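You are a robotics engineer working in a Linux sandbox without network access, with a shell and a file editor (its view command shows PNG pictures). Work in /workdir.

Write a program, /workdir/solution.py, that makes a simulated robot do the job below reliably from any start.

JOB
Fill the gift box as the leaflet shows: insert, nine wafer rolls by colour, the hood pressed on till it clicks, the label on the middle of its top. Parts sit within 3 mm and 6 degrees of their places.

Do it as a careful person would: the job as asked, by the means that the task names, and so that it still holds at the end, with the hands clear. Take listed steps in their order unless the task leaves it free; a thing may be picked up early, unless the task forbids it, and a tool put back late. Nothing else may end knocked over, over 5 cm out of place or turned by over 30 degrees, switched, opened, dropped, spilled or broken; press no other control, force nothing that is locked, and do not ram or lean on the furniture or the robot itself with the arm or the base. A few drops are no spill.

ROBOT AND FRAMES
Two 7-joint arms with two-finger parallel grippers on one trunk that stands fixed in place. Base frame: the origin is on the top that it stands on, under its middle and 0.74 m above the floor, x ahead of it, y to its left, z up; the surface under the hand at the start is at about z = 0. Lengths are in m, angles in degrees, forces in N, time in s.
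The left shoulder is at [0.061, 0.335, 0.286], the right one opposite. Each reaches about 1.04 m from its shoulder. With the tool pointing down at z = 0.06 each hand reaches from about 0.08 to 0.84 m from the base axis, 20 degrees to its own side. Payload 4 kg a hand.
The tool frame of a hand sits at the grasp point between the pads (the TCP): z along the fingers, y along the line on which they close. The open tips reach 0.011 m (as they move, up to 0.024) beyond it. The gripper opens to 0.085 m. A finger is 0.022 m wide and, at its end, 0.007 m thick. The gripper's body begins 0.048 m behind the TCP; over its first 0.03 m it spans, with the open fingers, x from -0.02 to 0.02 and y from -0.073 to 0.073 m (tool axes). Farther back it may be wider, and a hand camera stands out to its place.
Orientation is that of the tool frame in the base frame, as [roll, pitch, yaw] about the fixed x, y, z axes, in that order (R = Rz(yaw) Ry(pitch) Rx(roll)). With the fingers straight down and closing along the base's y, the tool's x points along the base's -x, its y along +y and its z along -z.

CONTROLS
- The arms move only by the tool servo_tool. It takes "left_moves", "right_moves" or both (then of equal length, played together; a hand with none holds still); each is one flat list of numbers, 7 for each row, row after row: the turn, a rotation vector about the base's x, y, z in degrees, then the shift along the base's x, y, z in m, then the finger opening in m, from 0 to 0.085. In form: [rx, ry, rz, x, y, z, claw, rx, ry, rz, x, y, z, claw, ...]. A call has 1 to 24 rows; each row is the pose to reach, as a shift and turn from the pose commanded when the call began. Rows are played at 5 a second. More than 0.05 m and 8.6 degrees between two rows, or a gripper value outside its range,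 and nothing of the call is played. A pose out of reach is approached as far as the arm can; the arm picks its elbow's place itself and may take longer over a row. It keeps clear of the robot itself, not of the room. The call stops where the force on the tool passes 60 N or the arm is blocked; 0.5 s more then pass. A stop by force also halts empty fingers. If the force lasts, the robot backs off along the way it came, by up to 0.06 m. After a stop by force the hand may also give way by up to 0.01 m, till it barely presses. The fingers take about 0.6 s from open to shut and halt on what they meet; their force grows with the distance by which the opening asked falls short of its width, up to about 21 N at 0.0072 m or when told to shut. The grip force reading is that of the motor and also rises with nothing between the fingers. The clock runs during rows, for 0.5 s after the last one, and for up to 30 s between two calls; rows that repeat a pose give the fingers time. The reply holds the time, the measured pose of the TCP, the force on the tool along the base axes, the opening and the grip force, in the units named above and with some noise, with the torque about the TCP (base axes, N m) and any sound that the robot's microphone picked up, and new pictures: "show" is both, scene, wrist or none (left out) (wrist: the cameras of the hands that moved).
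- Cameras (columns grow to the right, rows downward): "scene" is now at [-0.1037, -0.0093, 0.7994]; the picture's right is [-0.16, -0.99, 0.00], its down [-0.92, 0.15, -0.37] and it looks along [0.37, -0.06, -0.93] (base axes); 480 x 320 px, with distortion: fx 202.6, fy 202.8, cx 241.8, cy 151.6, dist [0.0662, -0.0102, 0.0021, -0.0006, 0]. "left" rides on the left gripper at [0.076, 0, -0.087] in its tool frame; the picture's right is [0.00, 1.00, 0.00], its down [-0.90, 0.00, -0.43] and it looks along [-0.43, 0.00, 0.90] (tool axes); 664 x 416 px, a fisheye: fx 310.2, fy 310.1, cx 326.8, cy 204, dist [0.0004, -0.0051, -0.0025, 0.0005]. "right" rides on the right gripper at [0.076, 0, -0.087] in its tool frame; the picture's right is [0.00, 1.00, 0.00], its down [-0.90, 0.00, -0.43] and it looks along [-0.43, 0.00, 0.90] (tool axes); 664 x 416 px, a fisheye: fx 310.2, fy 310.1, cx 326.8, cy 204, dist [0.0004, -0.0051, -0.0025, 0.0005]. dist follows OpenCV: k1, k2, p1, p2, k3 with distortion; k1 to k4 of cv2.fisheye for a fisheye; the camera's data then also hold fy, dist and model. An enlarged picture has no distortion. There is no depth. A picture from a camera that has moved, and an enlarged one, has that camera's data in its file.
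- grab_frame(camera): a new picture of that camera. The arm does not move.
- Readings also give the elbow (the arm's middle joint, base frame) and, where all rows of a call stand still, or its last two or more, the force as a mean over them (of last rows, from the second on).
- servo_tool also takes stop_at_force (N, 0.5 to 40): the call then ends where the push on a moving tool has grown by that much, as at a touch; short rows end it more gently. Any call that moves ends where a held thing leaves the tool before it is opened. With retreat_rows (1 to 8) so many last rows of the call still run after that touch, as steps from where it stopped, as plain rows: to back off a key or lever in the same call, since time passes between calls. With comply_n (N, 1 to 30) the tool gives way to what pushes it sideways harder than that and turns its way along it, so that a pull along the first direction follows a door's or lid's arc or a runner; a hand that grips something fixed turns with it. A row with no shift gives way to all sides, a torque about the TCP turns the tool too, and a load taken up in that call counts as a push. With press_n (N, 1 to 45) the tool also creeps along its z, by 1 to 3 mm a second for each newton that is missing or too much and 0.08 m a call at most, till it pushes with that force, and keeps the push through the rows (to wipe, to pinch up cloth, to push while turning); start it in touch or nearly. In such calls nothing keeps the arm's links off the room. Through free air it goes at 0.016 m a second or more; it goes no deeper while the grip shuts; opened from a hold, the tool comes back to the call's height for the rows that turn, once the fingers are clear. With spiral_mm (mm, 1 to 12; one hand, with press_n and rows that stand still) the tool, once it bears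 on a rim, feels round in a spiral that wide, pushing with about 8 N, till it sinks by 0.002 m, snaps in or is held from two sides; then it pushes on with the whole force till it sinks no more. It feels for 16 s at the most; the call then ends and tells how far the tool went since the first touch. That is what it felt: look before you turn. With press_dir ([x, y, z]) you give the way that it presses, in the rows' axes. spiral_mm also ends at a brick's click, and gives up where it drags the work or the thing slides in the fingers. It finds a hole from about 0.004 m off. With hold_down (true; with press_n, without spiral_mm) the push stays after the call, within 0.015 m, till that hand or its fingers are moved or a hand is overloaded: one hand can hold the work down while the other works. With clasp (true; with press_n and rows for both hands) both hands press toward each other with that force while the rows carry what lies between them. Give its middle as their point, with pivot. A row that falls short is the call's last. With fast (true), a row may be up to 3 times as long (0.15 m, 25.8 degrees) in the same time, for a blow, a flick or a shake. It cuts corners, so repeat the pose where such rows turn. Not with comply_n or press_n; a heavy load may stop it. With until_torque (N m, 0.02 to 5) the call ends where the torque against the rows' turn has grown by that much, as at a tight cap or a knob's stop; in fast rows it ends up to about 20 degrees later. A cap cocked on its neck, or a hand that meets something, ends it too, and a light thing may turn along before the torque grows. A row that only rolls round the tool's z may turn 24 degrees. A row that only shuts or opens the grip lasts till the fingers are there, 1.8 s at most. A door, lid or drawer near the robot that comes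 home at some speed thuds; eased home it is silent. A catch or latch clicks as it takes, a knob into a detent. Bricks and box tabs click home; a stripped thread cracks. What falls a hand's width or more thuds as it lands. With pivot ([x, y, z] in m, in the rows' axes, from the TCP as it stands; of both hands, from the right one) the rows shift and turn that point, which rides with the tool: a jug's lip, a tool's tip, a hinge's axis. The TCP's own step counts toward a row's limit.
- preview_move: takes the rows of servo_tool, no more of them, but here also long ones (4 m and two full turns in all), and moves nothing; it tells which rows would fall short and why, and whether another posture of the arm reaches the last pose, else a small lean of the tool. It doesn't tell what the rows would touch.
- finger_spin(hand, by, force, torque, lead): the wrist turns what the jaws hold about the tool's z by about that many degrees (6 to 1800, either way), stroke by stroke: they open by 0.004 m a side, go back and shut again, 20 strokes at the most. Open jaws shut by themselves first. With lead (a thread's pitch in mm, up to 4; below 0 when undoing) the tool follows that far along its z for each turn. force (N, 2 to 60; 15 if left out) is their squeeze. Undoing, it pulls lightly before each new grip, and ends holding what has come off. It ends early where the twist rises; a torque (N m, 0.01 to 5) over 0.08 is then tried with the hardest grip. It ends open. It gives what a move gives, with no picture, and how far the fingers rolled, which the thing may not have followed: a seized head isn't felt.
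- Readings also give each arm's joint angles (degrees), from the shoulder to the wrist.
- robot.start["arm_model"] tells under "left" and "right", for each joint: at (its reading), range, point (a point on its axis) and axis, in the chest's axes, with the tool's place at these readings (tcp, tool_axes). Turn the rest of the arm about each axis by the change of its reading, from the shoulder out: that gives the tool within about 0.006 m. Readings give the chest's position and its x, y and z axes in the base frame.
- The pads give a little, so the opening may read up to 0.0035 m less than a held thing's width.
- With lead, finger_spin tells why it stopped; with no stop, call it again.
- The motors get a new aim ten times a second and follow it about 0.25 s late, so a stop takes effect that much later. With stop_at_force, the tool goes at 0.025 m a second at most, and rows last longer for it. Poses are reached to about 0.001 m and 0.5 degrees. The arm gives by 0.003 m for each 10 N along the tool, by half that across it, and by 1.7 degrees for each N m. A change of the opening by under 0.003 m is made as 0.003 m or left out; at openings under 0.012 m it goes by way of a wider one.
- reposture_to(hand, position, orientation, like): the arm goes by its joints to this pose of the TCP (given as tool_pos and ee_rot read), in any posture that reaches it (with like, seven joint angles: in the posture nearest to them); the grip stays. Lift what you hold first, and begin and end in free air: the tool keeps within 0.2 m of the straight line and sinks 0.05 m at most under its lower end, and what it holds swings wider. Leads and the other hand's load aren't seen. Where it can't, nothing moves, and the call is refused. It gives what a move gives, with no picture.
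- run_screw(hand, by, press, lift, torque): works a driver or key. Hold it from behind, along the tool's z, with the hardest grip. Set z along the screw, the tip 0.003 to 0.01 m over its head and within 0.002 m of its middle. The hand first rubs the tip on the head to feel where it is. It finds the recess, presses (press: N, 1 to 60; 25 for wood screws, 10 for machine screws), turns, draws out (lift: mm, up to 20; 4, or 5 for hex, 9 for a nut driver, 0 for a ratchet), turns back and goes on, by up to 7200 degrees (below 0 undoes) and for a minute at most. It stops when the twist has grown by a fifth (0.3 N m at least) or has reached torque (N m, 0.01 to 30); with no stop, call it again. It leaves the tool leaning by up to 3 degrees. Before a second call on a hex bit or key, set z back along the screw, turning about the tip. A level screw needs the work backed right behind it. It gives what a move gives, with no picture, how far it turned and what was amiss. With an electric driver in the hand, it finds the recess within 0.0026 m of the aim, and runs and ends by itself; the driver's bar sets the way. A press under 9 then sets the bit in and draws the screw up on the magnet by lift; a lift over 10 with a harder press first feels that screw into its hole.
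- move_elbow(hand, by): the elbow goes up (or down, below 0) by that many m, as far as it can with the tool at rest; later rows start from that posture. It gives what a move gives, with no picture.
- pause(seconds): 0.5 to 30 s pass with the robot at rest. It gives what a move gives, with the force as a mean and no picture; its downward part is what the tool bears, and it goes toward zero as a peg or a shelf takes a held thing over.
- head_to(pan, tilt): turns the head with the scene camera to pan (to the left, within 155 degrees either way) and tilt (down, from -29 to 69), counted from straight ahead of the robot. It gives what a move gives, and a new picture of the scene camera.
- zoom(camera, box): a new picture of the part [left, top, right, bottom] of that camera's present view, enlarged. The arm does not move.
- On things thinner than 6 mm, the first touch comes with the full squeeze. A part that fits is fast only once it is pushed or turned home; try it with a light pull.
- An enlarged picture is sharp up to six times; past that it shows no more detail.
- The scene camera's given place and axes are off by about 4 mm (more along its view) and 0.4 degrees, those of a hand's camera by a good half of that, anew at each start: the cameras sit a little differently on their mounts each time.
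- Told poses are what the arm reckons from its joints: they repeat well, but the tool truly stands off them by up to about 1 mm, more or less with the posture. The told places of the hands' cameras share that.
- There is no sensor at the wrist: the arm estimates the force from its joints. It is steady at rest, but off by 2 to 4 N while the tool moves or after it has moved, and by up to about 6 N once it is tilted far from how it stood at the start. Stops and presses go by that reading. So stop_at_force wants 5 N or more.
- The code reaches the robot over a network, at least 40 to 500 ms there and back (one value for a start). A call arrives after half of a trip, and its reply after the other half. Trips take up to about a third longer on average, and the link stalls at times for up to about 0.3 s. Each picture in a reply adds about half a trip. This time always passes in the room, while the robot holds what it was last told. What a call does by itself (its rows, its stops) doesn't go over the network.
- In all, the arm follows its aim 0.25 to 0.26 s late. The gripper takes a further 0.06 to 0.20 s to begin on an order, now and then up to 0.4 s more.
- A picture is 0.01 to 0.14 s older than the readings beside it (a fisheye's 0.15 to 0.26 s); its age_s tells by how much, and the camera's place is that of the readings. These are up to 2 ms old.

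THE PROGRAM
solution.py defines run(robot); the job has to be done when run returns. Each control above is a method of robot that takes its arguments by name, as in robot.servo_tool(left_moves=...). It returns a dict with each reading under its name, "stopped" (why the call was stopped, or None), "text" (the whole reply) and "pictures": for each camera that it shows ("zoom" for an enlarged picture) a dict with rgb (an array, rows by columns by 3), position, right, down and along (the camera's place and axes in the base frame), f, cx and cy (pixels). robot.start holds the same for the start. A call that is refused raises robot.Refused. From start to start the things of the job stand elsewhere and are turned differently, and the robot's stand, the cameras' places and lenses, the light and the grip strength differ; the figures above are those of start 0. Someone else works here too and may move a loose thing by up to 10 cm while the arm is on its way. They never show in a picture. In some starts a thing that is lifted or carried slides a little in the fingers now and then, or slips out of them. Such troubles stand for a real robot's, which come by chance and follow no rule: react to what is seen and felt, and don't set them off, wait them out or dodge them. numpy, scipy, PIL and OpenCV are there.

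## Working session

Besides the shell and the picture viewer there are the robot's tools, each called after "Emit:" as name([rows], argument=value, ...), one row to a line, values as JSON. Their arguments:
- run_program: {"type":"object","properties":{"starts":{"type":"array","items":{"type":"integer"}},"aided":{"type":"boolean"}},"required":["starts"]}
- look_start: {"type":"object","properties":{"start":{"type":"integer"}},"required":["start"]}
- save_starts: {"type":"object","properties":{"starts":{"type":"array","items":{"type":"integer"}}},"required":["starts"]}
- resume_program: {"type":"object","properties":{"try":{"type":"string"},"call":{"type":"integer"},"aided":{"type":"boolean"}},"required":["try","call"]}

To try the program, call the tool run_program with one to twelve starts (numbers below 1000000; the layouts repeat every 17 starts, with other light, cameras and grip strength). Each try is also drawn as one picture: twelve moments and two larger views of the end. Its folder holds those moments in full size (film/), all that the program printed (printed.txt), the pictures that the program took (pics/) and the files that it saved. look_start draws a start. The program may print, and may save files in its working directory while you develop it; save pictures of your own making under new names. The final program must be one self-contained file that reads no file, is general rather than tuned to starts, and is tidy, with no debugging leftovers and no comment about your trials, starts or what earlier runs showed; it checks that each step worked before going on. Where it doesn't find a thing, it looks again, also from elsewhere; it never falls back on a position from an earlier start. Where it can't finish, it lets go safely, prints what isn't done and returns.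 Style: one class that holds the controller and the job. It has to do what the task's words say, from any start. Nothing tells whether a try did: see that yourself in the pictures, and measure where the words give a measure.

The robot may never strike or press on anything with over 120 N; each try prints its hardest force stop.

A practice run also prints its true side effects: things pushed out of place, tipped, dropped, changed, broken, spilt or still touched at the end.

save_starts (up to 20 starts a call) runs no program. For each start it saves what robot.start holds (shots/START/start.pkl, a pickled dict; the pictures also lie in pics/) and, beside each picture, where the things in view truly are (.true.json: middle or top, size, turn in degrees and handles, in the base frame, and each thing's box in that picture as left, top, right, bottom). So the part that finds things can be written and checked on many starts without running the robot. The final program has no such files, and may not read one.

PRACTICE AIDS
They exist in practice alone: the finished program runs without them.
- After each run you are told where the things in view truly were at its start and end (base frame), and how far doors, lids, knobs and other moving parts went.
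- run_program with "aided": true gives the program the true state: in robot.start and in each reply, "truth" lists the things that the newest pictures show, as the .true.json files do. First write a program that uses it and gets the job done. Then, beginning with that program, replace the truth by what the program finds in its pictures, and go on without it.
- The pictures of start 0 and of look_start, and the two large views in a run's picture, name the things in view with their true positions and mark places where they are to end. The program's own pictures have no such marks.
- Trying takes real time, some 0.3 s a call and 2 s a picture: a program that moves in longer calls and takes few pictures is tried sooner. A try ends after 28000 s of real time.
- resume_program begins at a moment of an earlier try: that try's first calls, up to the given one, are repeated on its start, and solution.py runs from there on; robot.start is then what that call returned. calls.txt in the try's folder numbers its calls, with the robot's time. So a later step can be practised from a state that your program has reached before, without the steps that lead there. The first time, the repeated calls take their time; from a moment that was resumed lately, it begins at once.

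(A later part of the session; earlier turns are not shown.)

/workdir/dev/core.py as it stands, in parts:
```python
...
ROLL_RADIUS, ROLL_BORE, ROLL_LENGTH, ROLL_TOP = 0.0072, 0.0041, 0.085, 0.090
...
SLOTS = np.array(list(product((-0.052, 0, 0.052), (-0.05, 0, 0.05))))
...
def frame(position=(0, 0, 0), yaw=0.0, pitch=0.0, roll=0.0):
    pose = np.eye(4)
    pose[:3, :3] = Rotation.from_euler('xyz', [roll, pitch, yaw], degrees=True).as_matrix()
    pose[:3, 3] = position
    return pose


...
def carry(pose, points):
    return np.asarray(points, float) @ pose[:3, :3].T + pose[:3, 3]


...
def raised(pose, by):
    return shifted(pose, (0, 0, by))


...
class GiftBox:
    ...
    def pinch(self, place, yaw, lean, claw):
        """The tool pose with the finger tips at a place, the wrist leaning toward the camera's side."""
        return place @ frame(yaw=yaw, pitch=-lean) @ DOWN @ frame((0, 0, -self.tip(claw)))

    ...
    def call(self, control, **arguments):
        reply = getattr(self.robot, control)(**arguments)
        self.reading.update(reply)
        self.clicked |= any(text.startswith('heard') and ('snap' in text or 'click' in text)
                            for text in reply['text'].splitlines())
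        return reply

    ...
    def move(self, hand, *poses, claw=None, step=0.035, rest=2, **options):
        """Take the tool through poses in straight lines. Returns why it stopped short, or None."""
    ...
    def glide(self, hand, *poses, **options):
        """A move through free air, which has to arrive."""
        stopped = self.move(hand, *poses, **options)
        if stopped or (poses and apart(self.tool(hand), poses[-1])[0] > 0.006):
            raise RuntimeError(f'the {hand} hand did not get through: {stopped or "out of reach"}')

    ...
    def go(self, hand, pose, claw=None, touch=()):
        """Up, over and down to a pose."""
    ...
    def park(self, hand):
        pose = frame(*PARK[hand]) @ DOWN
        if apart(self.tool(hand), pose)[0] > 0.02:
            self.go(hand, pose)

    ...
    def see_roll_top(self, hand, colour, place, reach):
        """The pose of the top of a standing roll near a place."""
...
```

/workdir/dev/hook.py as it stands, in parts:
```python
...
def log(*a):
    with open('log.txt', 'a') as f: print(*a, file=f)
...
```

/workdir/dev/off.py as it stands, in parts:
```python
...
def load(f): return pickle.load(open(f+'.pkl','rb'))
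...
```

```bash
cd /workdir && cat dev/parts/c_vision.py
```

```text
    # ------------------------------------------------------------------ pictures

    def camera_pose(self, picture):
        pose = np.eye(4)
        axes = np.stack([picture['right'], picture['down'], picture['along']], 1)
        pose[:3, :3] = Rotation.from_matrix(axes).as_matrix()
        pose[:3, 3] = picture['position']
        return pose

    def look(self, camera, points):
        """An enlarged picture that takes in these points, as far as the camera sees them."""
        lens = self.lens[camera]
        eye = self.camera_pose(lens) if camera == 'scene' else self.tool(camera) @ self.mount[camera]
        local = carry(inv(eye), points)
        off = np.hypot(local[:, 0], local[:, 1]) + 1e-9
        angle = np.arctan2(off, local[:, 2])
        spread = angle if lens.get('model') == 'fisheye' else np.tan(angle) * (1 + lens['dist'][0] * np.tan(angle) ** 2)
        size = np.array(lens['rgb'].shape[1::-1])
        places = np.clip(local[:, :2] * (lens['f'] * spread / off)[:, None] + (lens['cx'], lens['cy']), 0, size)
        span = np.minimum(max(np.ptp(places, axis=0).max() + 8, size[0] / 6), size)
        corner = np.clip((places.min(0) + places.max(0) - span) / 2, 0, size - span)
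        reply = self.call('zoom', camera=camera, box=[int(v) for v in (*corner, *(corner + span))])
        shot = self.develop(camera, reply['pictures']['zoom'], points)
        if camera != 'scene':
            self.hide(shot, moved(self.tool(camera), self.hand_balls(self.reading[camera + '_finger_gap'])[:FINGERS]))
        return shot

    def develop(self, camera, picture, points):
        """Turn a picture into tones that are zero on the bare table, whatever the light."""
        shot = SimpleNamespace(camera=camera, told=self.camera_pose(picture), f=picture['f'],
                               centre=np.array([picture['cx'], picture['cy']]))
        if camera in HANDS:
            shot.told[:3, 3] = (self.tool(camera) @ self.mount[camera])[:3, 3]
        logs = np.log(picture['rgb'].astype(np.float32) + 4)
        shot.hidden = np.zeros(logs.shape[:2], np.float32)
        shot.tone = np.dstack([logs[..., 0] - logs[..., 1], logs[..., 1] - logs[..., 2], logs.mean(2)])
        if camera not in self.table_tone:
            ground = np.linspace(points.min(0), points.max(0), 40)
            tones = self.sample(shot, np.array([(x, y, 0) for x in ground[:, 0] for y in ground[:, 1]]))
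            tones = tones[np.isfinite(tones[:, 0])]
            off = norm((tones - np.median(tones, 0)) * (1, 1, 0.2), axis=1)
            self.table_tone[camera] = np.median(tones[off <= np.median(off)], 0)
        shot.tone -= self.table_tone[camera]
        return shot

    def eye(self, shot):
        """Where the camera truly was for this picture."""
        return shot.told @ self.trim[shot.camera]

    def project(self, shot, points, eye=None):
        eye = self.eye(shot) if eye is None else eye
        local = (points - eye[:3, 3]) @ eye[:3, :3]
        return local[..., :2] / np.maximum(local[..., 2:], 1e-3) * shot.f + shot.centre

    def pixels(self, image, places):
        """The image at these places; not-a-number outside it."""
        grid = places.astype(np.float32).reshape(len(places), -1, 2)
        values = cv2.remap(image, grid, None, cv2.INTER_LINEAR, borderValue=[np.nan] * 4)
        return values.reshape(places.shape[:-1] + image.shape[2:])

    def sample(self, shot, points):
        return self.pixels(shot.tone, self.project(shot, points))

    def hide(self, shot, balls):
        """Mark what these balls (x, y, z, radius) cover, so that no edge is sought there."""
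        eye = self.eye(shot)
        balls = balls[(balls[:, :3] - eye[:3, 3]) @ eye[:3, 2] > 0.02]
        radii = balls[:, 3] * shot.f / ((balls[:, :3] - eye[:3, 3]) @ eye[:3, 2])
        for place, radius in zip(self.project(shot, balls[:, :3]), radii):
            cv2.circle(shot.hidden, (int(place[0]), int(place[1])), int(radius), 1.0, -1)

    def hide_solid(self, shot, corners):
        """Mark what the solid between these corners covers."""
        places = np.clip(self.project(shot, corners), -20000, 20000).astype(np.int32)
        cv2.fillConvexPoly(shot.hidden, cv2.convexHull(places), 1.0)

    # ------------------------------------------------------------------ finding things

    def likeness(self, colour, tone):
        """How much a tone looks like this colour, from 0 to 1."""
        red, yellow, light = np.moveaxis(tone, -1, 0)
        if colour == 'pink':
            return ramp(red, 0.35, 0.5) * ramp(red - 1.6 * yellow, 0.1, 0.3)
        if colour == 'green':
            return ramp(-red, 0.06, 0.15) * ramp(yellow, 0.25, 0.45)
        if colour == 'chocolate':
            return ramp(red, 0.2, 0.32) * ramp(-light, 0.35, 0.6) * ramp(red - 0.6 * yellow, 0, 0.1) \
                * ramp(2.6 * yellow - red, -0.1, 0.1)
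        if colour == 'orange':
            return ramp(red, 0.2, 0.3) * ramp(yellow, 0.3, 0.45) * ramp(light, -0.75, -0.5)
        return ramp(yellow, 0.12, 0.3) * ramp(red, 0.0, 0.08) * ramp(light, -1.2, -0.8)

    def stencils(self, name, x, y):
        """A thing seen from above, as layers: height, evidence, where it is high, where it is low."""
        radius = np.hypot(x, y)
        length, width, height = SIZE.get(name, (0, 0, 0))
        rim = np.maximum(abs(x) - length / 2, abs(y) - width / 2)

        def colour(kind):
            return lambda tone: self.likeness(kind, tone)

        def brightness(tone):
            return ramp(tone @ BLUE, -0.45, 0.3)

        def thin_gold(tone):
            warmth = np.minimum(tone[..., 1] + np.minimum(tone[..., 0], 0), 0.4)
            return ramp(cv2.morphologyEx(warmth, cv2.MORPH_TOPHAT, np.ones((5, 5))), 0.03, 0.13)

        def paper(tone):
            return ramp(np.maximum(tone[..., 2], np.minimum(tone[..., 1], 0.2)), -0.1, 0.25)

        if name == 'base':
            return [(0.014, colour('gold'), rim < 0, abs(rim - 0.008) < 0.008)]
        if name == 'insert':
            holes = np.array([np.hypot(x - a, y - b) for a, b in HOLES])
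            if len(self.filled) == len(HOLES):
                pink, green = (holes[list(FILLING[kind])].min(0) < 0.006 for kind in ('pink', 'green'))
                return [(height + up, lambda tone: ramp(tone[..., 0] - tone[..., 1], -0.12, 0.12), pink, green)
                        for up in (0.03, 0.04, 0.05)]
            face = (rim < -0.001) & (holes.min(0) > 0.010)
            layers = [(height, brightness, face, low) for low in (holes.min(0) < 0.007, abs(rim - 0.005) < 0.003)]
            for kind, indices in FILLING.items():
                if self.filled & set(indices):
                    tops = holes[list(self.filled & set(indices))].min(0) < 0.007
                    layers.append((height + ROLL_SHOWS - 0.01, colour(kind), tops, abs(rim - 0.015) < 0.01))
            return layers
        if name == 'hood':
            return [(0.0015, thin_gold, abs(rim + 0.001) < 0.0012, abs(abs(rim + 0.001) - 0.007) < 0.002)]
        if name == 'rack':
            return [(0.02, lambda tone: ramp(abs(tone[..., 0]) + tone[..., 1], 0.15, 0.35),
                     abs(rim + 0.015) < 0.01, abs(rim - 0.015) < 0.01)]
        if name == 'label':
            return [(0, colour('orange'), abs(radius - 0.017) < 0.006, abs(radius - 0.03) < 0.004)]
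        if name == 'block':
            disc = np.hypot(x, y - LABEL_ON_BLOCK[1])
            return [(height, colour('orange'), abs(disc - 0.017) < 0.006, abs(disc - 0.03) < 0.004),
                    (height, lambda tone: ramp(tone[..., 2], 0.05, 0.25) * ramp(tone[..., 1], 0.05, 0.15),
                     (rim < -0.006) & (disc > 0.026), (abs(rim - 0.004) < 0.006) | (disc < 0.022))]
        if name == 'leaflet':
            return [(0, paper, (rim < 0) & (y < -0.04), (rim > 0.003) & (rim < 0.025) & (y < -0.07))]
        face = abs(radius - 0.0058) < 0.0012
        return [(0, colour(name), face, abs(radius - 0.011) < 0.002),
                (0, lambda tone: ramp(tone[..., 2], -2.6, -0.6), face, radius < 0.0033)]

    def search(self, shots, name, around, reach, yaws):
        """Slide a thing's stencils over the plane of the pose around: the best pose, and its score up to 1."""
        half = max(SIZE[name][:2]) * 0.6 + 0.03 if name in SIZE else 0.036
        cell = {'leaflet': 0.005, 'rack': 0.003}.get(name, 0.0015 if name in SIZE else 0.0005)
        edge, count = int(half / cell), (np.ones(2) * reach / cell).astype(int)
        steps = [np.arange(-edge - n, edge + n + 1) * cell for n in count]
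        plane = np.dstack([*np.meshgrid(*steps, indexing='ij'), np.zeros((len(steps[0]), len(steps[1])))])
        u, v = np.meshgrid(*[np.arange(-edge, edge + 1) * cell] * 2, indexing='ij')
        views, best, barred = {}, (-1.0, None), False
        if name == 'hood':                       # the base's rim looks like the hood's band
            spots = carry(inv(self.at['base']) @ around, plane[edge:-edge, edge:-edge])
            barred = (abs(spots[..., :2]) < np.array(SIZE['base'][:2]) / 2 + 0.025).all(2)
        for yaw in yaws:
            c, s = np.cos(np.radians(yaw)), np.sin(np.radians(yaw))
            layers, total = self.stencils(name, c * u + s * v, c * v - s * u), -1.0 * barred
            for index, (height, evidence, high, low) in enumerate(layers):
                if index not in views:
                    layer = carry(around, plane + (0, 0, height))
                    tones = np.array([self.top_view(shot, layer, cell) for shot in shots])
                    tone = np.nansum(tones, 0) / np.maximum(np.isfinite(tones).sum(0), 1)
                    views[index] = evidence(tone.astype(np.float32)).astype(np.float32)
                stencil = (high / high.sum() - low / low.sum()).astype(np.float32)
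                total = total + cv2.matchTemplate(views[index], stencil, cv2.TM_CCORR) / len(layers)
            place = np.unravel_index(total.argmax(), total.shape)
            if total[place] > best[0]:
                best = (float(total[place]), around @ frame(np.r_[(place - count) * cell, 0], yaw))
        return best[1], best[0]

    def top_view(self, shot, plane, cell):
        distance = norm(plane.mean((0, 1)) - shot.told[:3, 3])
        blurred = cv2.GaussianBlur(shot.tone, None, 0.35 * cell * shot.f / distance)
        blurred[shot.hidden > 0.5] = np.nan
        return self.pixels(blurred, self.project(shot, plane))

    # ------------------------------------------------------------------ measuring things

    def outline(self, name, eye):
        """A thing's sharp edges as seen from eye: points, tangents, and the tone that falls to their right."""
        facing = np.degrees(np.arctan2(eye[1], eye[0]))
        if name == 'base':
            profile = [(0.0006, 0.0003), (0.0001, 0.0093), (0.0005, 0.0099), (0.0025, 0.0196), (0.003, 0.02)]
            return [(*edge, WARM) for edge in sides(*SIZE[name][:2], profile, eye)]
        if name == 'insert':
            length, width, height = SIZE[name]
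            holes = [arc((*hole, height), HOLE_RADIUS, 345, 0) for hole in HOLES]
            return [(*edge, BLUE) for edge in holes + sides(length, width, [(0, height)], eye)]
        if name == 'hood':
            return [(*edge, WARM) for inset, sense in ((0, 1), (0.0015, -1))
                    for edge in sides(*SIZE[name][:2], [(inset, 0), (inset, 0.0048)], eye, sense)]
        if name == 'label':
            return [(*arc((0, 0, 0), LABEL_RADIUS, 0, 354, 60), WARM)]
        if name == 'block':
            liner = [line((0.03, -0.015, 0.046), (0.03, 0.023, 0.046), 14),
                     line((0.027, 0.026, 0.046), (-0.027, 0.026, 0.046), 14),
                     line((-0.03, 0.023, 0.046), (-0.03, -0.015, 0.046), 14)]
            return [(*arc(LABEL_ON_BLOCK, LABEL_RADIUS, 0, 354, 60), WARM)] + [(*edge, LIGHT) for edge in liner]
        far_rim = arc((0, 0, 0), ROLL_RADIUS, facing + 110, facing + 250, 14)
        if name == 'roll top':
            return [(*far_rim, None), (*arc((0, 0, 0), ROLL_BORE, 345, 0), LIGHT)]
        left, right = arc((0, 0, 0), ROLL_RADIUS, facing - 85, facing + 85, 2)[0]
        high, low = (0, 0, 0.025), (0, 0, ROLL_LENGTH - 0.002)
        foot = arc((0, 0, -ROLL_LENGTH), ROLL_RADIUS, facing - 65, facing + 65, 20)
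        return [(*edge, HUE[name]) for edge in
                (far_rim, line(left - high, left - low, 24), foot, line(right - low, right - high, 24))]

    def edge_points(self, shot, eye, points, tangents, look, reach):
        """Seek an edge across each of these points: where it lies, its normal, and whether it is clear."""
        places = self.project(shot, points, eye)
        along = self.project(shot, points + 1e-4 * tangents, eye) - places
        along /= norm(along, axis=1, keepdims=True) + 1e-12
        normal = along[:, ::-1] * (-1, 1)
        scale = shot.f / np.median((points - eye[:3, 3]) @ eye[:3, 2])
        blur = max(1.0, 0.12 * reach * scale)
        span = np.ceil(reach * scale + 1)
        steps = np.arange(-span - 2 * blur, span + 2 * blur, 0.5)
        across = places[:, None] + steps[:, None] * normal[:, None]
        tones = np.mean([self.pixels(shot.tone, across + k * along[:, None]) for k in (-3, -1.5, 0, 1.5, 3)], 0)
        seen = np.isfinite(tones).all((1, 2)) & (self.pixels(shot.hidden, places) < 0.5)
        slope = 5 * blur * gaussian_filter1d(np.nan_to_num(tones), 2 * blur, axis=1, order=1, mode='nearest')
        response = norm(slope * (1.5, 1, 0.5), axis=2) if look is None else -slope @ look
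        peak = (response[:, 1:-1] >= response[:, :-2]) & (response[:, 1:-1] >= response[:, 2:])
        favour = np.where(abs(steps) <= span, 1 - 0.5 * (steps / span) ** 2, 0)[1:-1]
        index = (response[:, 1:-1] * peak * favour).argmax(1) + 1
        before, strength, after = (response[np.arange(len(points)), index + k] for k in (-1, 0, 1))
        offset = steps[index] + 0.25 * (before - after) / np.minimum(before - 2 * strength + after, -1e-9)
        clear = seen & (strength > 0.05) & (abs(offset) <= span)
        return places + offset[:, None] * normal, normal, scale, seen, clear

    def fit(self, shots, name, pose, slack, reach=0.004, calibrate=False):
        """Move a thing's pose until its outline lies on the pictures' edges.

        slack tells how far it may plausibly be off along and about its own axes (m, degrees). With
        calibrate, the camera's place on its mount is fitted too; so is the width of a gripped roll.
        Returns the pose and the share of the outline in view that found its edge.
        """
        slack = np.r_[slack[:3], np.radians(slack[3:]), np.repeat((0.003, 0.002), 3) * calibrate, 0.1 * (name in HUE)]
        free = np.flatnonzero(slack)

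        def unpack(values):
            full = np.zeros(13)
            full[free] = values * slack[free]
            squashed = pose @ twist(full[:6]) * (1, 1 + full[12], 1, 1)
            return squashed, [self.eye(shot) @ twist(full[6:12]) for shot in shots]

        def misses(values):
            thing, eyes = unpack(values)
            return np.concatenate([
                ((found - self.project(shot, carry(thing, points), eye)) * normal).sum(1) / scale
                for shot, eye, (points, found, normal, scale) in zip(shots, eyes, marks)])

        def cost(values):
            miss = misses(values)
            robust = np.sign(miss) * tolerance * np.sqrt(np.log1p((miss / tolerance) ** 2))
            return np.r_[robust / (2 * tolerance), values]

        values = np.zeros(len(free))
        for span in (reach, 0.6 * reach, max(0.3 * reach, 0.0009), 0.0007):
            (thing, eyes), marks, in_view, tolerance = unpack(values), [], 0, span / 5
            for shot, eye in zip(shots, eyes):
                pieces = []
                for points, tangents, look in self.outline(name, carry(inv(thing), eye[:3, 3])):
                    found, normal, scale, seen, clear = self.edge_points(
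                        shot, eye, carry(thing, points), tangents @ thing[:3, :3].T, look, span)
                    pieces.append((points[clear], found[clear], normal[clear], np.full(clear.sum(), scale)))
                    in_view += seen.sum()
                marks.append([np.concatenate(column) for column in zip(*pieces)])
            if sum(len(mark[0]) for mark in marks) < 15:
                return pose, 0.0
            values = least_squares(cost, values, method='lm', diff_step=1e-4, xtol=1e-5).x
        thing, eyes = unpack(values)
        thing[:3, 1] /= norm(thing[:3, 1])
        share = float((abs(misses(values)) < 0.0004).sum() / in_view)
        if calibrate and share > 0.6:
            self.trim[shots[0].camera] = inv(shots[0].told) @ eyes[0]
        return thing, share

    def rack_colours(self, shots, rack):
        """The colour of the roll in each of the rack's slots, or None where it is empty."""
        colours = []
        for slot in SLOTS:
            shaft = carry(rack, [(slot[0] + a, slot[1] + b, z) for z in np.linspace(0.055, 0.078, 6)
                                 for a, b in product((-0.003, 0.003), repeat=2)])
            tones = np.concatenate([self.sample(shot, shaft) for shot in shots])
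            votes = {colour: np.nanmean(np.r_[self.likeness(colour, tones), 0]) for colour in FILLING}
            colour = max(votes, key=votes.get)
            colours.append(colour if votes[colour] > 0.3 else None)
        return colours
```

```bash
cd /workdir && cat dev/hook.py; cat dev/e6.py; cat dev/t2.py; cat dev/tr.sh dev/lg.sh; cat dev/build.py
```

```text
# ================================================================== DEV HOOKS
import pickle, traceback, os
np.set_printoptions(precision=4, suppress=True, linewidth=200)
def log(*a):
    with open('log.txt', 'a') as f: print(*a, file=f)
def P(p):
    if p is None: return 'None'
    r = Rotation.from_matrix(p[:3, :3]).as_euler('xyz', degrees=True)
    return '[%.1f %.1f %.1f|%.1f %.1f %.1f]' % (*(p[:3, 3]*1000), *r)
class Spy:
    def __init__(s, r, n=0): s.__dict__.update(r=r, n=n, pic=0, truth=None)
    def __getattr__(s, k):
        a = getattr(s.r, k)
        if k in ('start', 'Refused'): return a
        def f(**kw):
            s.n += 1
            try: rep = a(**kw)
            except s.r.Refused as e:
                log('  #%d REFUSED' % s.n, k, str(e)[:200]); raise
            if rep.get('truth'): s.truth = rep['truth']
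            if 'heard' in rep['text']: log('  HEARD', k, [x for x in rep if 'hear' in x], [l for l in rep['text'].splitlines() if 'heard' in l][:2])
            if k == 'zoom': s.pic = s.n; s.last_pic = rep['pictures']['zoom']
            elif k in ('servo_tool', 'reposture_to', 'pause', 'move_elbow'):
                h = kw.get('hand') or ('left' if 'left_moves' in kw else 'right')
                extra = [l[:230] for l in rep['text'].split('\n') if l.strip() and not any(w in l for w in ('time:', '_tool_pos', '_ee_rot', '_force:', '_torque', '_gap', 'angles', '_elbow', 'chest', 'head pan', 'allow a turn', '_mean', 'truth'))]
                log('  #%d %.0fs %s %s' % (s.n, rep['time'], k[:3], h[0]), [round(v*1000, 1) for v in rep[h+'_tool_pos']], rep[h+'_ee_rot'], 'F', rep[h+'_contact_force'], 'g %.1f %.1f' % (rep[h+'_finger_gap']*1000, rep[h+'_finger_force']),
                    [int(v) for v in rep[h+'_joint angles']] if k[0] in 'rm' else {a: b for a, b in kw.items() if 'moves' not in a} or '', ('STOP '+str(rep['stopped'])) if rep['stopped'] else '', extra or '')
            return rep
        return f
def overlay(g, shot, name, pose, path):
    sc = 1.5; im = cv2.resize(shot.rgb[..., ::-1], None, fx=sc, fy=sc, interpolation=cv2.INTER_CUBIC); eye = g.eye(shot)
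    cs, _ = cv2.findContours(cv2.resize(shot.hidden, None, fx=sc, fy=sc).astype(np.uint8), cv2.RETR_LIST, cv2.CHAIN_APPROX_NONE); cv2.drawContours(im, cs, -1, (255, 128, 0), 1)
    for pts, tan, look in g.outline(name, carry(np.linalg.inv(pose), eye[:3, 3])):
        f, n, s, seen, clear = g.edge_points(shot, eye, carry(pose, pts), tan@pose[:3, :3].T, look, .0007)
        for uv, col in ((g.project(shot, carry(pose, pts)), (255, 0, 255)), (f[clear], (255, 255, 0))):
            for u, v in uv:
                if abs(u)+abs(v) < 5000: cv2.circle(im, (int((u+.5)*sc*16-8), int((v+.5)*sc*16-8)), 20, col, -1, cv2.LINE_AA, 4)
    cv2.imwrite(path, im, [cv2.IMWRITE_JPEG_QUALITY, 88])
def state(g): return {k: v for k, v in g.__dict__.items() if k not in ('robot', 'reading')}
class Dev(GiftBox):
    def develop(s, camera, picture, points):
        shot = super().develop(camera, picture, points); shot.rgb = picture['rgb']; shot.n = s.robot.pic
        cv2.imwrite('z%03d.png' % shot.n, picture['rgb'][..., ::-1])
        pickle.dump(dict(camera=camera, pic={k: v for k, v in picture.items() if k != 'rgb'}, trim=s.trim, tone=s.table_tone, at=s.at, filled=s.filled, mount=s.mount, done=s.done, stock=s.stock, claw=s.claw, load=s.load, held=s.held,
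                         reading={k: v for k, v in s.reading.items() if k not in ('pictures', 'text', 'truth', 'arm_model')}, truth=s.robot.truth), open('z%03d.pkl' % shot.n, 'wb'))
        return shot
    def search(s, shots, name, *a, **k):
        p, sc = super().search(shots, name, *a, **k); log('  z%d search %s %.2f' % (shots[0].n, name, sc), P(p)); return p, sc
    def fit(s, shots, name, pose, *a, **k):
        p, sh = super().fit(shots, name, pose, *a, **k); d = np.linalg.inv(pose)@p
        log('  z%d fit %s %.2f' % (shots[0].n, name, sh), P(p), 'd', P(d), ('trim '+P(s.trim[shots[0].camera])) if len(shots) > 1 else '')
        overlay(s, shots[0], name, p, 'f%03d_%s.jpg' % (shots[0].n, name.replace(' ', ''))); return p, sh
    def move(s, hand, *poses, **k):
        r = super().move(hand, *poses, **k)
        if poses: log('       err', P(np.linalg.inv(frame(poses[-1][:3, 3]))@s.tool(hand)@np.linalg.inv(poses[-1])@frame(poses[-1][:3, 3])))
        return r
def traced(name):
    def f(s, *a, **k):
        log('> %s #%d' % (name, s.robot.n), [x for x in a if isinstance(x, (str, int, float))])
        if name.startswith(('place_', 'press_')) or name in ('survey',): pickle.dump(state(s), open('s%03d_%s.pkl' % (s.robot.n, name), 'wb'))
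        try: r = getattr(GiftBox, name)(s, *a, **k)
        except RuntimeError as e:
            log('! %s: %s' % (name, str(e)[:200]))
            if name.startswith(('place_', 'press_')) and name != 'place_rolls' and 'truth' in s.robot.start: truth(s, 'trouble', 'box', 'insert', 'hood', 'label', 'rack', 'wafer')
            raise
        if name.startswith('plan_'): log('<', name, [P(x) if getattr(x, 'shape', 0) == (4, 4) else x for x in r or ()])
        return r
    return f
for _n in dir(GiftBox):
    if _n.startswith(('place_', 'plan_', 'fetch_', 'aim_', 'press_', 'sink_', 'recover', 'put_')) and _n != 'plan_laying' or _n in ('survey', 'calibrate', 'let_go'): setattr(Dev, _n, traced(_n))
SKIP = False
def _rolls(s, colour, f=Dev.place_rolls):
    if not SKIP: f(s, colour)
Dev.place_rolls = _rolls
def _mv(g, hand, *a, _m=Dev.move, **k):
    r = _m(g, hand, *a, **k)
    if 'truth' in g.robot.start and 'pressing the hood' in g.done and 'label' not in g.done and g.peeled and (g.claw[hand] < .008) and k.get('step', 1) < .011: truth(g, '', 'gift label', 'hood')
    return r
Dev.move = _mv
RESUME = None
EXP = None
NAMES={'gift box base':'base','holed insert':'insert','clear hood':'hood','roll rack':'rack','label block':'block','leaflet':'leaflet'}
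def from_truth(g, T):
    for t in T:
        if t['name'] in NAMES: g.at[NAMES[t['name']]] = frame([*t['centre'][:2], 0], t['yaw'])
def truth(g, tag, *names, cam='scene'):
    T = g.robot.grab_frame(camera=cam)['truth']
    log('  T', tag, ' | '.join('%s %s yaw %s tilt %s z %s' % (t['name'][-5:], [round(v*1000) for v in t['centre']], t['yaw'], t['tilt'], [round(v*1000) for v in t['foot_top_z']]) for t in T if any(n in t['name'] for n in names)))
    return T
def verdict(g):
    T = g.robot.grab_frame(camera='scene')['truth']; pickle.dump(T, open('end.pkl', 'wb')); d = {t['name']: t for t in T}
    if 'gift box base' not in d: return log('V no base')
    b = d['gift box base']; B = frame([*b['centre'][:2], 0], b['yaw']); out = []
    for n in ('holed insert', 'clear hood', 'gift label'):
        if n in d: out.append('%s %s y%d t%d' % (n[-5:], np.round(carry(inv(B), d[n]['centre'])*1000, 1), (d[n]['yaw']-b['yaw']+90) % 180-90, d[n]['tilt']))
    out.append('rolls ' + ' '.join('%s%d/%d/%d/t%d' % (t['name'][0], *np.round(carry(inv(B), t['centre'])*1000), t['tilt']) for t in sorted(T, key=lambda t: carry(inv(B), t['centre'])[0]) if 'wafer' in t['name']))
    log('V', ' | '.join(out), 'time', g.reading['time'])
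def run(robot):
    try:
        if RESUME:
            g = Dev.__new__(Dev); g.__dict__.update(pickle.load(open(RESUME[0], 'rb'))); g.robot = Spy(robot, int(os.path.basename(RESUME[0])[1:4])); g.reading = dict(robot.start)
            exec(RESUME[1], globals(), {'g': g})
        elif EXP:
            g = Dev(Spy(robot)); globals().update(g=g, K=int(os.getcwd().split('start')[-1].split('_')[0].split('/')[0]) if 'start' in os.getcwd() else os.getcwd()); exec(EXP, globals())
        else:
            g = Dev(Spy(robot)); g.run()
            if 'truth' in robot.start: verdict(g)
    except Exception:
        log(traceback.format_exc()); print(traceback.format_exc()[-400:])
hand='right'
def close(targets, rep=2):
    rows=[]
    for c in targets: rows += [0,0,0,0,0,0,c]*rep
    rows += [0,0,0,0,0,0,targets[-1]]*3
    r=g.call('servo_tool', right_moves=rows); g.claw[hand]=targets[-1]
    return '%.1f/%.1f%s' % (r['right_finger_gap']*1000, r['right_finger_force'], '!' if r['stopped'] else '')
globals().update(locals())
g.park('left')
for slot, mode in ((1,'step'),(2,'fast'),(4,'step'),(5,'fast'),(7,'one'),(8,'one')):
    colour=g.stock[slot]; hold=g.pinch(frame((0.0007,0,-0.0132)),0,8,0)
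    top=frame(carry(g.at['rack'],(*SLOTS[slot],ROLL_TOP)),225)
    g.go(hand, raised(top@hold,.04), .03)
    top=g.see_roll_top(hand,colour,top[:3,3],.014)@frame(yaw=225)
    g.glide(hand, raised(top@hold,.025), top@hold, step=.01)
    out=[]
    for c in (.0135,.0135,.013,.013,.0125,.0125,.012,.012,.011,.011,.010,.009,.008,.0135):
        close([.03 if mode=='fast' else .0225],2)
        out.append('%.1f:'%(c*1000)+close([c] if mode=='fast' else [c+.0031,c] if mode=='one' else [c+.0062,c+.0031,c], 3))
    close([.03])
    log('GRIP',slot,mode,' '.join(out))
    g.glide(hand, raised(top@hold,.04))
g.grip(hand,0); log('GRIP G',g.reading['right_finger_force'])
exec(open('dev/rp.py').read())
def width(g,s,top,colour):
    eye=g.eye(s); f=np.degrees(np.arctan2(*(eye[:2,3]-top[:2,3])[::-1])); side=frame(top[:3,3],f); w=[]
    ys=np.linspace(-.012,.012,241)
    for z in (-.016,-.02,-.024,-.028):
        t=g.sample(s,carry(side,np.c_[0*ys,ys,0*ys+z])); v=gaussian_filter1d(np.nan_to_num(t),1.5,axis=0,order=1); r=norm(v*(1.5,1,.5),axis=1)
        a=ys[35:75][r[35:75].argmax()]; b=ys[165:205][r[165:205].argmax()]; w.append(b-a)
    return np.median(w)*1000
for run in sys.argv[1:]:
    out=[]; L=open(run+'/log.txt').read().split('> place_roll #')[1:]
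    for part in L:
        colour=re.search(r"\['(\w+)'\]",part)[1]; ws=[]
        for m in re.finditer(r'  z(\d+) fit roll top ([\d.]+) (\[.*?\])',part):
            g,s=shot_of(run,int(m[1])); ws.append('%.1f'%width(g,s,parse(m[3]),colour))
        m=re.search(r' g (1\d\.\d [\d.]+)',part)
        out.append(colour[0]+' '+'>'.join(ws)+' (%s)'%(m[1] if m else ''))
    print(run,' | '.join(out))
# tr.sh run [before] [max]: log lines before each first trouble
grep -vE "^ +err|^  T +label" $1/log.txt | sed -E 's/,//g; s/ +/ /g; s/the commanded pose is now the measured one//; s/\[.stopped.*//' | awk -v B=${2:-8} -v X=${3:-3} '{b[NR]=$0} /^! /&&b[NR-1]!~/^! /&&n<X{n++; print "-----"; for(i=NR-B;i<=NR;i++)print b[i]}' | cut -c1-${4:-170}
# lg.sh run from_pattern : compact log
awk -v p="$2" '$0 ~ p {f=1} f' $1/log.txt | grep -v "  err" | sed -E 's/^  #([0-9]+) [0-9]+s ser /#\1 /; s/yaw //g; s/tilt/t/g; s/,//g; s/ \| +hood.*//; s/\{.*\}//' | awk '/^  T /{sub(/^  T +/,""); printf " %s", $0; next} {printf "\n%s", $0}' | sed -E 's/ +/ /g' | cut -c1-${3:-200}
import sys, os
s=''.join(open('dev/parts/%s.py'%n).read() for n in ('a_head','b_motion','c_vision','d_job'))
open('dev/core.py','w').write(s)
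if len(sys.argv)>1:
    s+=open('dev/hook.py').read()
    if os.environ.get('SKIP'): s=s.replace('SKIP = False','SKIP = True')
    if sys.argv[1]=='exp': s=s.replace('EXP = None','EXP = %r'%open(sys.argv[2]).read())
    if len(sys.argv)>3: s=s.replace('RESUME = None','RESUME = %r'%((sys.argv[2],open(sys.argv[3]).read() if sys.argv[3].endswith('.py') else sys.argv[3]),))
open('solution.py','w').write(s); compile(s,'solution.py','exec')
```

```bash
cd /workdir && ls runs | tail -12; grep GRIP runs/034*/log.txt | cut -c1-420; grep -n "STOP" runs/033_start2/log.txt | cut -c1-260 | head; cat runs/034*/calls.txt | sed -n 108,125p | cut -c1-200
```

```text
031_start10
031_start14
031_start9
032_start0
032_start10
032_start14
032_start9
033_start10
033_start13
033_start2
033_start3
034_start2
GRIP 1 step 13.5:13.1/0.0! 13.5:14.1/0.3 13.0:13.1/0.6 13.0:13.7/0.8 12.5:13.1/0.8! 12.5:12.7/1.2 12.0:12.7/0.8! 12.0:12.7/1.5 11.0:12.0/3.0 11.0:12.0/3.9 10.0:11.2/1.2! 9.0:10.8/7.0 8.0:10.4/9.4 13.5:14.1/0.0
GRIP 2 fast 13.5:13.1/0.0! 13.5:13.7/0.6 13.0:13.1/1.2 13.0:13.7/0.9 12.5:13.1/1.3 12.5:12.7/1.6 12.0:12.7/1.8 12.0:12.7/2.3 11.0:12.3/3.5 11.0:12.0/3.5 10.0:11.6/7.0 9.0:11.6/7.6 8.0:11.2/11.3 13.5:13.7/0.4
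GRIP 4 step 13.5:13.1/0.0! 13.5:14.1/0.9 13.0:13.1/1.3 13.0:13.7/1.0 12.5:13.1/1.3! 12.5:13.7/1.3 12.0:12.0/0.0! 12.0:12.3/1.1 11.0:11.6/1.9 11.0:11.6/2.2 10.0:11.6/2.8! 9.0:10.4/8.0 8.0:10.1/9.3 13.5:13.7/0.0
GRIP 5 fast 13.5:13.1/0.1! 13.5:14.1/0.6 13.0:13.1/1.2 13.0:14.1/0.7 12.5:12.7/1.5! 12.5:13.1/0.8 12.0:12.3/0.0! 12.0:12.3/0.9 11.0:12.3/2.9! 11.0:12.0/2.9! 10.0:11.6/3.6 9.0:10.8/8.4 8.0:10.8/9.0 13.5:13.1/0.1
GRIP 7 one 13.5:14.1/2.1 13.5:13.7/0.7! 13.0:13.7/1.2 13.0:13.1/0.9! 12.5:13.1/1.2 12.5:13.1/2.0 12.0:12.7/2.0 12.0:12.7/2.2 11.0:12.0/5.2 11.0:12.0/5.3 10.0:12.0/6.4 9.0:11.6/9.3 8.0:11.2/10.7 13.5:14.1/0.1
GRIP 8 one 13.5:13.7/0.6! 13.5:14.1/0.3 13.0:13.7/1.1 13.0:14.1/1.0 12.5:12.7/1.5! 12.5:13.1/0.7 12.0:14.4/0.4! 12.0:12.7/1.1 11.0:12.0/2.1 11.0:12.0/2.5 10.0:10.1/18.9! 9.0:10.8/6.0 8.0:10.8/8.1 13.5:13.1/0.0
GRIP G 17.1
141:  #81 192s ser r [245.4, 10.1, 51.4] [-179.8, -0.7, -45.3] F [-0.2, 1.4, 0.8] g 46.7 7.9 {'stop_at_force': 7} STOP stopped in row 13 (right hand): the force on the tool changed by as much as was asked; the commanded pose now lies on the row's line, as far 
156:  #88 206s ser r [246.8, 7.9, 49.9] [-179.8, 4.6, -45.5] F [1.3, -0.8, 2.4] g 46.7 8.8 {'stop_at_force': 7} STOP stopped in row 13 (right hand): the force on the tool changed by as much as was asked; the commanded pose now lies on the row's line, as far al
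197:  #109 244s ser r [216.4, -166.1, 100.5] [179.8, 7.8, 45.3] F [1.2, -1.2, 2.6] g 13.7 3.0  STOP stopped in row 5 (right hand): the held thing left the tool; the commanded pose is now the measured one ['stopped in row 5 (right hand): the held thing left the
271:  #147 306s ser r [216.3, -217.8, 100.5] [180.0, 8.0, 45.0] F [0.0, 0.7, 0.9] g 12.3 0.0  STOP stopped in row 5 (right hand): the held thing left the tool; the commanded pose is now the measured one ['stopped in row 5 (right hand): the held thing left the 
108 241.5 s servo_tool
109 243.4 s servo_tool
110 246.4 s servo_tool
111 248.3 s servo_tool
112 251.5 s servo_tool
113 253.4 s servo_tool
114 256.6 s servo_tool
115 258.5 s servo_tool
116 261.7 s servo_tool
117 263.6 s servo_tool
118 266.4 s servo_tool
119 268.4 s servo_tool
120 271.6 s servo_tool
121 273.5 s servo_tool
122 276.8 s servo_tool
123 278.7 s servo_tool
124 282.1 s servo_tool
125 284.2 s servo_tool
```

```bash
cd /workdir && for r in runs/018_start1 runs/019_start* runs/033_start*; do echo $r; awk '/^> place_roll #/{f=1} f&&/ g 1[0-9]\.[0-9] /{match($0,/ g [0-9.]+ [0-9.]+/); printf "%s%s |", substr($0,RSTART+2,RLENGTH-2), ($0~/STOP/?"!":""); f=0} END{print ""}' $r/log.txt; grep -m1 -E " g 0\.[0-9] [1-9]" $r/log.txt | grep -oE " g [0-9.]+ [0-9.]+"; done
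```

```text
runs/018_start1
 13.7 3.4 | 13.7 3.5 | 14.0 2.7 | 14.0 3.9 | 14.0 3.4 | 13.7 3.6 | 13.7 2.5 | 14.0 4.3 | 14.0 4.2 |
 g 0.0 15.3
runs/019_start16
 13.6 3.5 | 13.1 2.9 | 13.1 3.7 | 13.6 3.8 | 13.6 3.9 | 13.1 3.5 | 13.6 4.0 | 13.6 3.3 | 13.6 3.3 |
 g 0.0 24.4
runs/019_start9
 13.6 3.0 | 13.6 2.7 | 13.6 4.2 | 13.6 2.8 | 13.6 2.7 | 13.6 2.3 | 14.1 3.0 | 13.6 3.4 | 13.6 2.3 |
 g 0.0 16.6
runs/033_start10
 13.2 5.4 | 13.7 5.3 | 13.2 4.0 | 13.7 4.5 | 13.2 7.0 | 12.9 5.7 | 13.7 4.6 | 13.2 4.4 | 13.2 4.1 |
 g 0.0 30.3
runs/033_start13

runs/033_start2
 13.7 3.0! | 13.7 3.6 | 12.3 0.0! | 12.0 0.5 | 12.0 0.8 | 12.0 0.2 |
runs/033_start3
 14.0 4.0 | 13.2 4.3 | 13.5 4.1 | 14.0 3.3 | 13.2 3.7 | 14.0 4.2 | 13.5 4.7 | 13.5 3.2 | 14.0 3.6 |
 g 0.0 23.9
```

```bash
cd /workdir && cat > dev/e7.py <<'EOF'
hand='right'
def close(c, n=5):
    r=g.call('servo_tool', right_moves=[0,0,0,0,0,0,c]*n); g.claw[hand]=c
    return '%.1f/%.1f%s' % (r['right_finger_gap']*1000, r['right_finger_force'], '!' if r['stopped'] else '')
def zof(top):
    T=g.robot.grab_frame(camera='right')['truth']
    c=[t for t in T if 'wafer' in t['name']]
    t=min(c,key=lambda t:np.hypot(t['centre'][0]-top[0,3],t['centre'][1]-top[1,3]))
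    return 'z%.1f t%d s%s'%(t['foot_top_z'][0]*1000,t['tilt'],[round(v*1000,1) for v in t['size'][:2]])
globals().update(locals())
g.park('left')
log('GRIP stock',g.stock)
for slot in range(9):
    colour=g.stock[slot]; hold=g.pinch(frame((0.0007,0,-0.0132)),0,8,0)
    c={'pink':.0135,'green':.013,'chocolate':.014}[colour]
    top=frame(carry(g.at['rack'],(*SLOTS[slot],ROLL_TOP)),225)
    g.go(hand, raised(top@hold,.04), .03)
    top=g.see_roll_top(hand,colour,top[:3,3],.014)@frame(yaw=225)
    g.glide(hand, raised(top@hold,.025), top@hold, step=.01)
    out=[]
    for k in range(3):
        a=close(c); b=close(c)
        s=g.move(hand, raised(top@hold,.012), step=.006)
        out.append('%s %s %s%s %.1f/%.1f'%(a,b,zof(top),'!' if s else '',g.reading['right_finger_gap']*1000,g.reading['right_finger_force']))
        g.move(hand, top@hold, step=.006)
        close(.03)
    log('GRIP',slot,colour,c,' | '.join(out))
    g.glide(hand, raised(top@hold,.04))
EOF
python dev/build.py dev /workdir/runs/033_start2/s103_place_roll.pkl dev/e7.py
```

```text
(no output)
```

Emit:
resume_program(try="033_start2", call=103, aided=true)

```text
start 2: the program ran to its end; ended at 556 s after 216 calls; force stops 0; side effects: none; picture: runs/035_start2/film.png
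truly, at the start (base frame, m): gift box base middle [0.245, 0.01, 0.01], turned -46.0 degrees; holed insert middle [0.216, 0.294, 0.015], turned -84.0 degrees; pink wafer roll middle [0.215, -0.168, 0.048], turned -90.0 degrees; pink wafer roll middle [0.215, -0.22, 0.048], turned -90.0 degrees; pink wafer roll middle [0.215, -0.272, 0.048], turned -90.0 degrees; pink wafer roll middle [0.265, -0.168, 0.048], turned -90.0 degrees; chocolate wafer roll middle [0.265, -0.22, 0.048], turned -90.0 degrees; chocolate wafer roll middle [0.265, -0.272, 0.048], turned -90.0 degrees; green wafer roll middle [0.315, -0.168, 0.048], turned -90.0 degrees; green wafer roll middle [0.315, -0.22, 0.048], turned -90.0 degrees; green wafer roll middle [0.315, -0.272, 0.048], turned -90.0 degrees; gift label middle [0.362, 0.056, 0.046], turned -67.0 degrees; clear hood middle [0.298, 0.275, 0.043], turned -93.0 degrees; label block middle [0.386, 0.066, 0.023], turned -67.0 degrees; leaflet middle [0.59, -0.071, 0.133], turned -90.0 degrees; roll rack middle [0.265, -0.22, 0.015], turned -90.0 degrees
truly, at the end (base frame, m): gift box base middle [0.246, 0.008, 0.01], turned -45.0 degrees; holed insert middle [0.246, 0.008, 0.019], turned 135.0 degrees; pink wafer roll middle [0.216, -0.169, 0.048], turned -90.0 degrees; pink wafer roll middle [0.215, -0.221, 0.048], turned -90.0 degrees; pink wafer roll middle [0.215, -0.272, 0.048], turned -90.0 degrees; pink wafer roll middle [0.266, -0.168, 0.048], turned -90.0 degrees; chocolate wafer roll middle [0.265, -0.22, 0.048], turned -90.0 degrees; chocolate wafer roll middle [0.265, -0.273, 0.048], turned -90.0 degrees; green wafer roll middle [0.315, -0.168, 0.048], turned -90.0 degrees; green wafer roll middle [0.316, -0.22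, 0.048], turned -90.0 degrees; green wafer roll middle [0.315, -0.272, 0.048], turned -90.0 degrees; gift label middle [0.362, 0.056, 0.046], turned -67.0 degrees; clear hood middle [0.375, 0.255, 0.043], turned -101.0 degrees; roll rack middle [0.265, -0.22, 0.015], turned -90.0 degrees; leaflet middle [0.59, -0.071, 0.133], turned -90.0 degrees; tea towel middle [0.224, 0.569, 0.023], its own corners [[0.287, 0.671, 0.034], [0.172, 0.653, 0.001], [0.217, 0.522, 0.058], [0.321, 0.506, 0.005]], 26% lying open
```

```bash
cd /workdir && grep GRIP runs/035*/log.txt | cut -c1-300; python - <<'EOF'
import pickle
T=pickle.load(open('/workdir/runs/033_start2/end.pkl','rb'))
print([t for t in T if 'wafer' in t['name']][0])
EOF
```

```text
GRIP stock ['pink', 'pink', 'green', 'pink', 'chocolate', 'green', 'pink', 'chocolate', 'green']
GRIP 0 pink 0.0135 14.1/0.1! 14.1/0.0 z5.0 t0 s[16.0, 16.0] 14.1/0.1 | 14.1/0.1 14.1/0.0 z5.0 t0 s[16.0, 16.0] 14.1/0.1 | 14.1/0.0 14.1/0.1 z5.0 t1 s[16.0, 16.0] 14.1/0.1
GRIP 1 pink 0.0135 13.1/0.0! 14.1/0.6 z17.0 t1 s[16.0, 16.0] 13.7/0.3 | 14.1/0.5 14.1/0.1 z16.0 t1 s[16.0, 16.0] 14.1/0.1 | 14.1/0.0 14.1/0.1 z5.0 t0 s[16.0, 16.0] 14.1/0.0
GRIP 2 green 0.013 14.1/1.9 14.1/2.3 z17.0 t0 s[16.0, 16.0] 14.1/1.8 | 14.1/2.1 14.1/2.2 z17.0 t1 s[16.0, 16.0] 14.1/2.6 | 14.1/2.2 14.1/2.0 z17.0 t1 s[16.0, 16.0] 14.1/1.9
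GRIP 3 pink 0.0135 13.1/0.1! 13.1/0.3 z17.0 t1 s[16.0, 16.0] 13.1/0.0 | 13.1/0.1 13.1/0.0 z5.0 t0 s[16.0, 16.0] 13.1/0.0 | 13.1/0.1 13.1/0.0 z5.0 t0 s[16.0, 16.0] 13.1/0.1
GRIP 4 chocolate 0.014 14.8/0.5 14.8/0.9 z17.0 t0 s[16.0, 16.0] 14.8/1.2 | 14.4/1.7 14.4/0.7 z17.0 t1 s[16.0, 16.0] 14.4/1.6 | 14.8/0.7 14.8/0.8 z17.0 t1 s[16.0, 16.0] 14.8/1.0
GRIP 5 green 0.013 14.1/2.0 14.1/2.4 z17.0 t1 s[16.0, 16.0] 14.1/2.4 | 14.1/2.5 14.1/2.5 z17.0 t1 s[16.0, 16.0] 14.1/1.5 | 14.1/2.8 14.1/2.1 z17.0 t1 s[16.0, 16.0] 14.1/2.3
GRIP 6 pink 0.0135 13.1/0.1! 13.7/0.3 z17.0 t0 s[16.0, 16.0] 13.7/1.1 | 13.7/0.3 13.7/0.3 z16.0 t0 s[16.0, 16.0] 13.7/0.3 | 13.7/0.1 13.7/0.2 z5.0 t0 s[16.0, 16.0] 13.7/0.0
GRIP 7 chocolate 0.014 14.4/1.4 14.4/0.9 z16.0 t1 s[16.0, 16.0] 14.4/1.3 | 14.8/1.4 14.8/1.1 z16.0 t1 s[16.0, 16.0] 14.8/0.9 | 14.4/1.3 14.4/1.3 z17.0 t1 s[16.0, 16.0] 14.4/0.6
GRIP 8 green 0.013 12.7/0.0! 13.1/1.1 z17.0 t0 s[16.0, 16.0] 13.1/1.2 | 13.7/0.9 13.7/1.1 z17.0 t0 s[16.0, 16.0] 13.7/0.6 | 13.7/0.0 13.7/0.1 z17.0 t1 s[16.0, 16.0] 13.7/0.5
{'name': 'pink wafer roll', 'centre': [0.299, -0.029, 0.047], 'size': [0.016, 0.016, 0.085], 'yaw': -90.0, 'tilt': 0, 'foot_top_z': [0.004, 0.089]}
```

```bash
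cd /workdir && for r in runs/018_start1 runs/019_start* runs/033_start{10,2,3}; do echo -n "$r: "; grep -m1 -oE "search rack [0-9.]+ \[[^]]*\]" $r/log.txt | sed 's/.* //' | tr '\n' ' '; awk '/^> place_roll #/{f=1} f&&/ g 1[0-9]\.[0-9] /{match($0,/\] \[[^]]*\] F/); y=substr($0,RSTART+3,RLENGTH-6); split(y,a,", "); match($0,/ g [0-9.]+ [0-9.]+/); printf "y%d p%d%s%s |", a[3],a[2],substr($0,RSTART+2,RLENGTH-2), ($0~/STOP/?"!":""); f=0} END{print ""}' $r/log.txt; done; sed -n 1,12p runs/033_start2/calls.txt; sed -n 1,12p runs/033_start3/calls.txt
```

```text
runs/018_start1: -90.0] y15 p8 13.7 3.4 |y-75 p0 13.7 3.5 |y15 p7 14.0 2.7 |y0 p8 14.0 3.9 |y89 p0 14.0 3.4 |y75 p0 13.7 3.6 |y-74 p0 13.7 2.5 |y89 p0 14.0 4.3 |y-90 p0 14.0 4.2 |
runs/019_start16: -90.0] y30 p8 13.6 3.5 |y-105 p0 13.1 2.9 |y15 p7 13.1 3.7 |y-149 p-7 13.6 3.8 |y-119 p0 13.6 3.9 |y-134 p0 13.1 3.5 |y59 p0 13.6 4.0 |y-120 p0 13.6 3.3 |y44 p0 13.6 3.3 |
runs/019_start9: -90.0] y15 p7 13.6 3.0 |y45 p0 13.6 2.7 |y-149 p-8 13.6 4.2 |y-165 p-8 13.6 2.8 |y14 p0 13.6 2.7 |y15 p0 13.6 2.3 |y29 p0 14.1 3.0 |y-150 p0 13.6 3.4 |y-164 p0 13.6 2.3 |
runs/033_start10: -90.0] y-74 p-8 13.2 5.4 |y-120 p0 13.7 5.3 |y45 p8 13.2 4.0 |y30 p13 13.7 4.5 |y-120 p0 13.2 7.0 |y-135 p-7 12.9 5.7 |y-119 p0 13.7 4.6 |y44 p0 13.2 4.4 |y44 p0 13.2 4.1 |
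runs/033_start2: -90.0] y45 p7 13.7 3.0! |y14 p0 13.7 3.6 |y45 p8 12.3 0.0! |y44 p8 12.0 0.5 |y45 p7 12.0 0.8 |y45 p8 12.0 0.2 |
runs/033_start3: -90.0] y90 p20 14.0 4.0 |y44 p8 13.2 4.3 |y30 p24 13.5 4.1 |y0 p29 14.0 3.3 |y15 p13 13.2 3.7 |y0 p19 14.0 4.2 |y-30 p0 13.5 4.7 |y164 p-8 13.5 3.2 |y150 p-8 14.0 3.6 |
1 1.9 s servo_tool
2 2.9 s move_elbow
3 4.2 s servo_tool
4 6.1 s move_elbow
5 14.2 s reposture_to
6 15.5 s servo_tool
7 24.2 s reposture_to
8 25.6 s servo_tool
9 27.0 s head_to
10 27.4 s zoom
11 27.7 s zoom
12 28.1 s zoom
1 1.6 s servo_tool
2 2.6 s servo_tool
3 3.5 s move_elbow
4 10.8 s reposture_to
5 12.0 s servo_tool
6 20.1 s reposture_to
7 21.3 s servo_tool
8 22.5 s head_to
9 22.7 s zoom
10 22.9 s zoom
11 23.0 s zoom
12 23.5 s zoom
```

```bash
cd /workdir && sed -e "s/c={'pink'.*/c=.0125; yw={'pink':270,'green':195,'chocolate':180}[colour]/" -e 's/ROLL_TOP)),225)/ROLL_TOP)),yw)/; s/frame(yaw=225)/frame(yaw=yw)/; s/colour,c,/colour,c,yw,/' dev/e7.py > dev/e8.py && python dev/build.py dev /workdir/runs/033_start2/s103_place_roll.pkl dev/e8.py
```

```text
(no output)
```

Emit:
resume_program(try="033_start2", call=103, aided=true)

```text
start 2: the program ran to its end; ended at 459 s after 144 calls; force stops 0; side effects: gift pink broken; picture: runs/036_start2/film.png
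truly, at the start (base frame, m): gift box base middle [0.245, 0.01, 0.01], turned -46.0 degrees; holed insert middle [0.216, 0.294, 0.015], turned -84.0 degrees; pink wafer roll middle [0.215, -0.168, 0.048], turned -90.0 degrees; pink wafer roll middle [0.215, -0.22, 0.048], turned -90.0 degrees; pink wafer roll middle [0.215, -0.272, 0.048], turned -90.0 degrees; pink wafer roll middle [0.265, -0.168, 0.048], turned -90.0 degrees; chocolate wafer roll middle [0.265, -0.22, 0.048], turned -90.0 degrees; chocolate wafer roll middle [0.265, -0.272, 0.048], turned -90.0 degrees; green wafer roll middle [0.315, -0.168, 0.048], turned -90.0 degrees; green wafer roll middle [0.315, -0.22, 0.048], turned -90.0 degrees; green wafer roll middle [0.315, -0.272, 0.048], turned -90.0 degrees; gift label middle [0.362, 0.056, 0.046], turned -67.0 degrees; clear hood middle [0.298, 0.275, 0.043], turned -93.0 degrees; label block middle [0.386, 0.066, 0.023], turned -67.0 degrees; leaflet middle [0.59, -0.071, 0.133], turned -90.0 degrees; roll rack middle [0.265, -0.22, 0.015], turned -90.0 degrees
truly, at the end (base frame, m): gift box base middle [0.246, 0.008, 0.01], turned -45.0 degrees; holed insert middle [0.246, 0.008, 0.019], turned 135.0 degrees; pink wafer roll middle [0.217, -0.167, 0.048], turned -90.0 degrees; pink wafer roll middle [0.215, -0.22, 0.048], turned -90.0 degrees; pink wafer roll middle [0.215, -0.272, 0.048], turned -90.0 degrees; pink wafer roll middle [0.265, -0.168, 0.048], turned -94.0 degrees; chocolate wafer roll middle [0.265, -0.221, 0.048], turned -90.0 degrees; chocolate wafer roll middle [0.265, -0.272, 0.048], turned -90.0 degrees; green wafer roll middle [0.315, -0.168, 0.048], turned -90.0 degrees; green wafer roll middle [0.315, -0.221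, 0.048], turned -90.0 degrees; green wafer roll middle [0.315, -0.272, 0.048], turned -90.0 degrees; gift label middle [0.362, 0.056, 0.046], turned -67.0 degrees; clear hood middle [0.375, 0.255, 0.043], turned -101.0 degrees; roll rack middle [0.265, -0.22, 0.015], turned -90.0 degrees; leaflet middle [0.59, -0.071, 0.133], turned -90.0 degrees; label block middle [0.386, 0.066, 0.023], turned -67.0 degrees
Traceback (most recent call last):
  File "solution.py", line 1596, in run
    exec(RESUME[1], globals(), {'g': g})
    ~~~~^^^^^^^^^^^^^^^^^^^^^^^^^^^^^^^^
  File "<string>", line 17, in <module>
  File "solution.py", line 439, in go
    raise RuntimeError(f'the {hand} arm does not reach')
RuntimeError: the right arm does not reach
```

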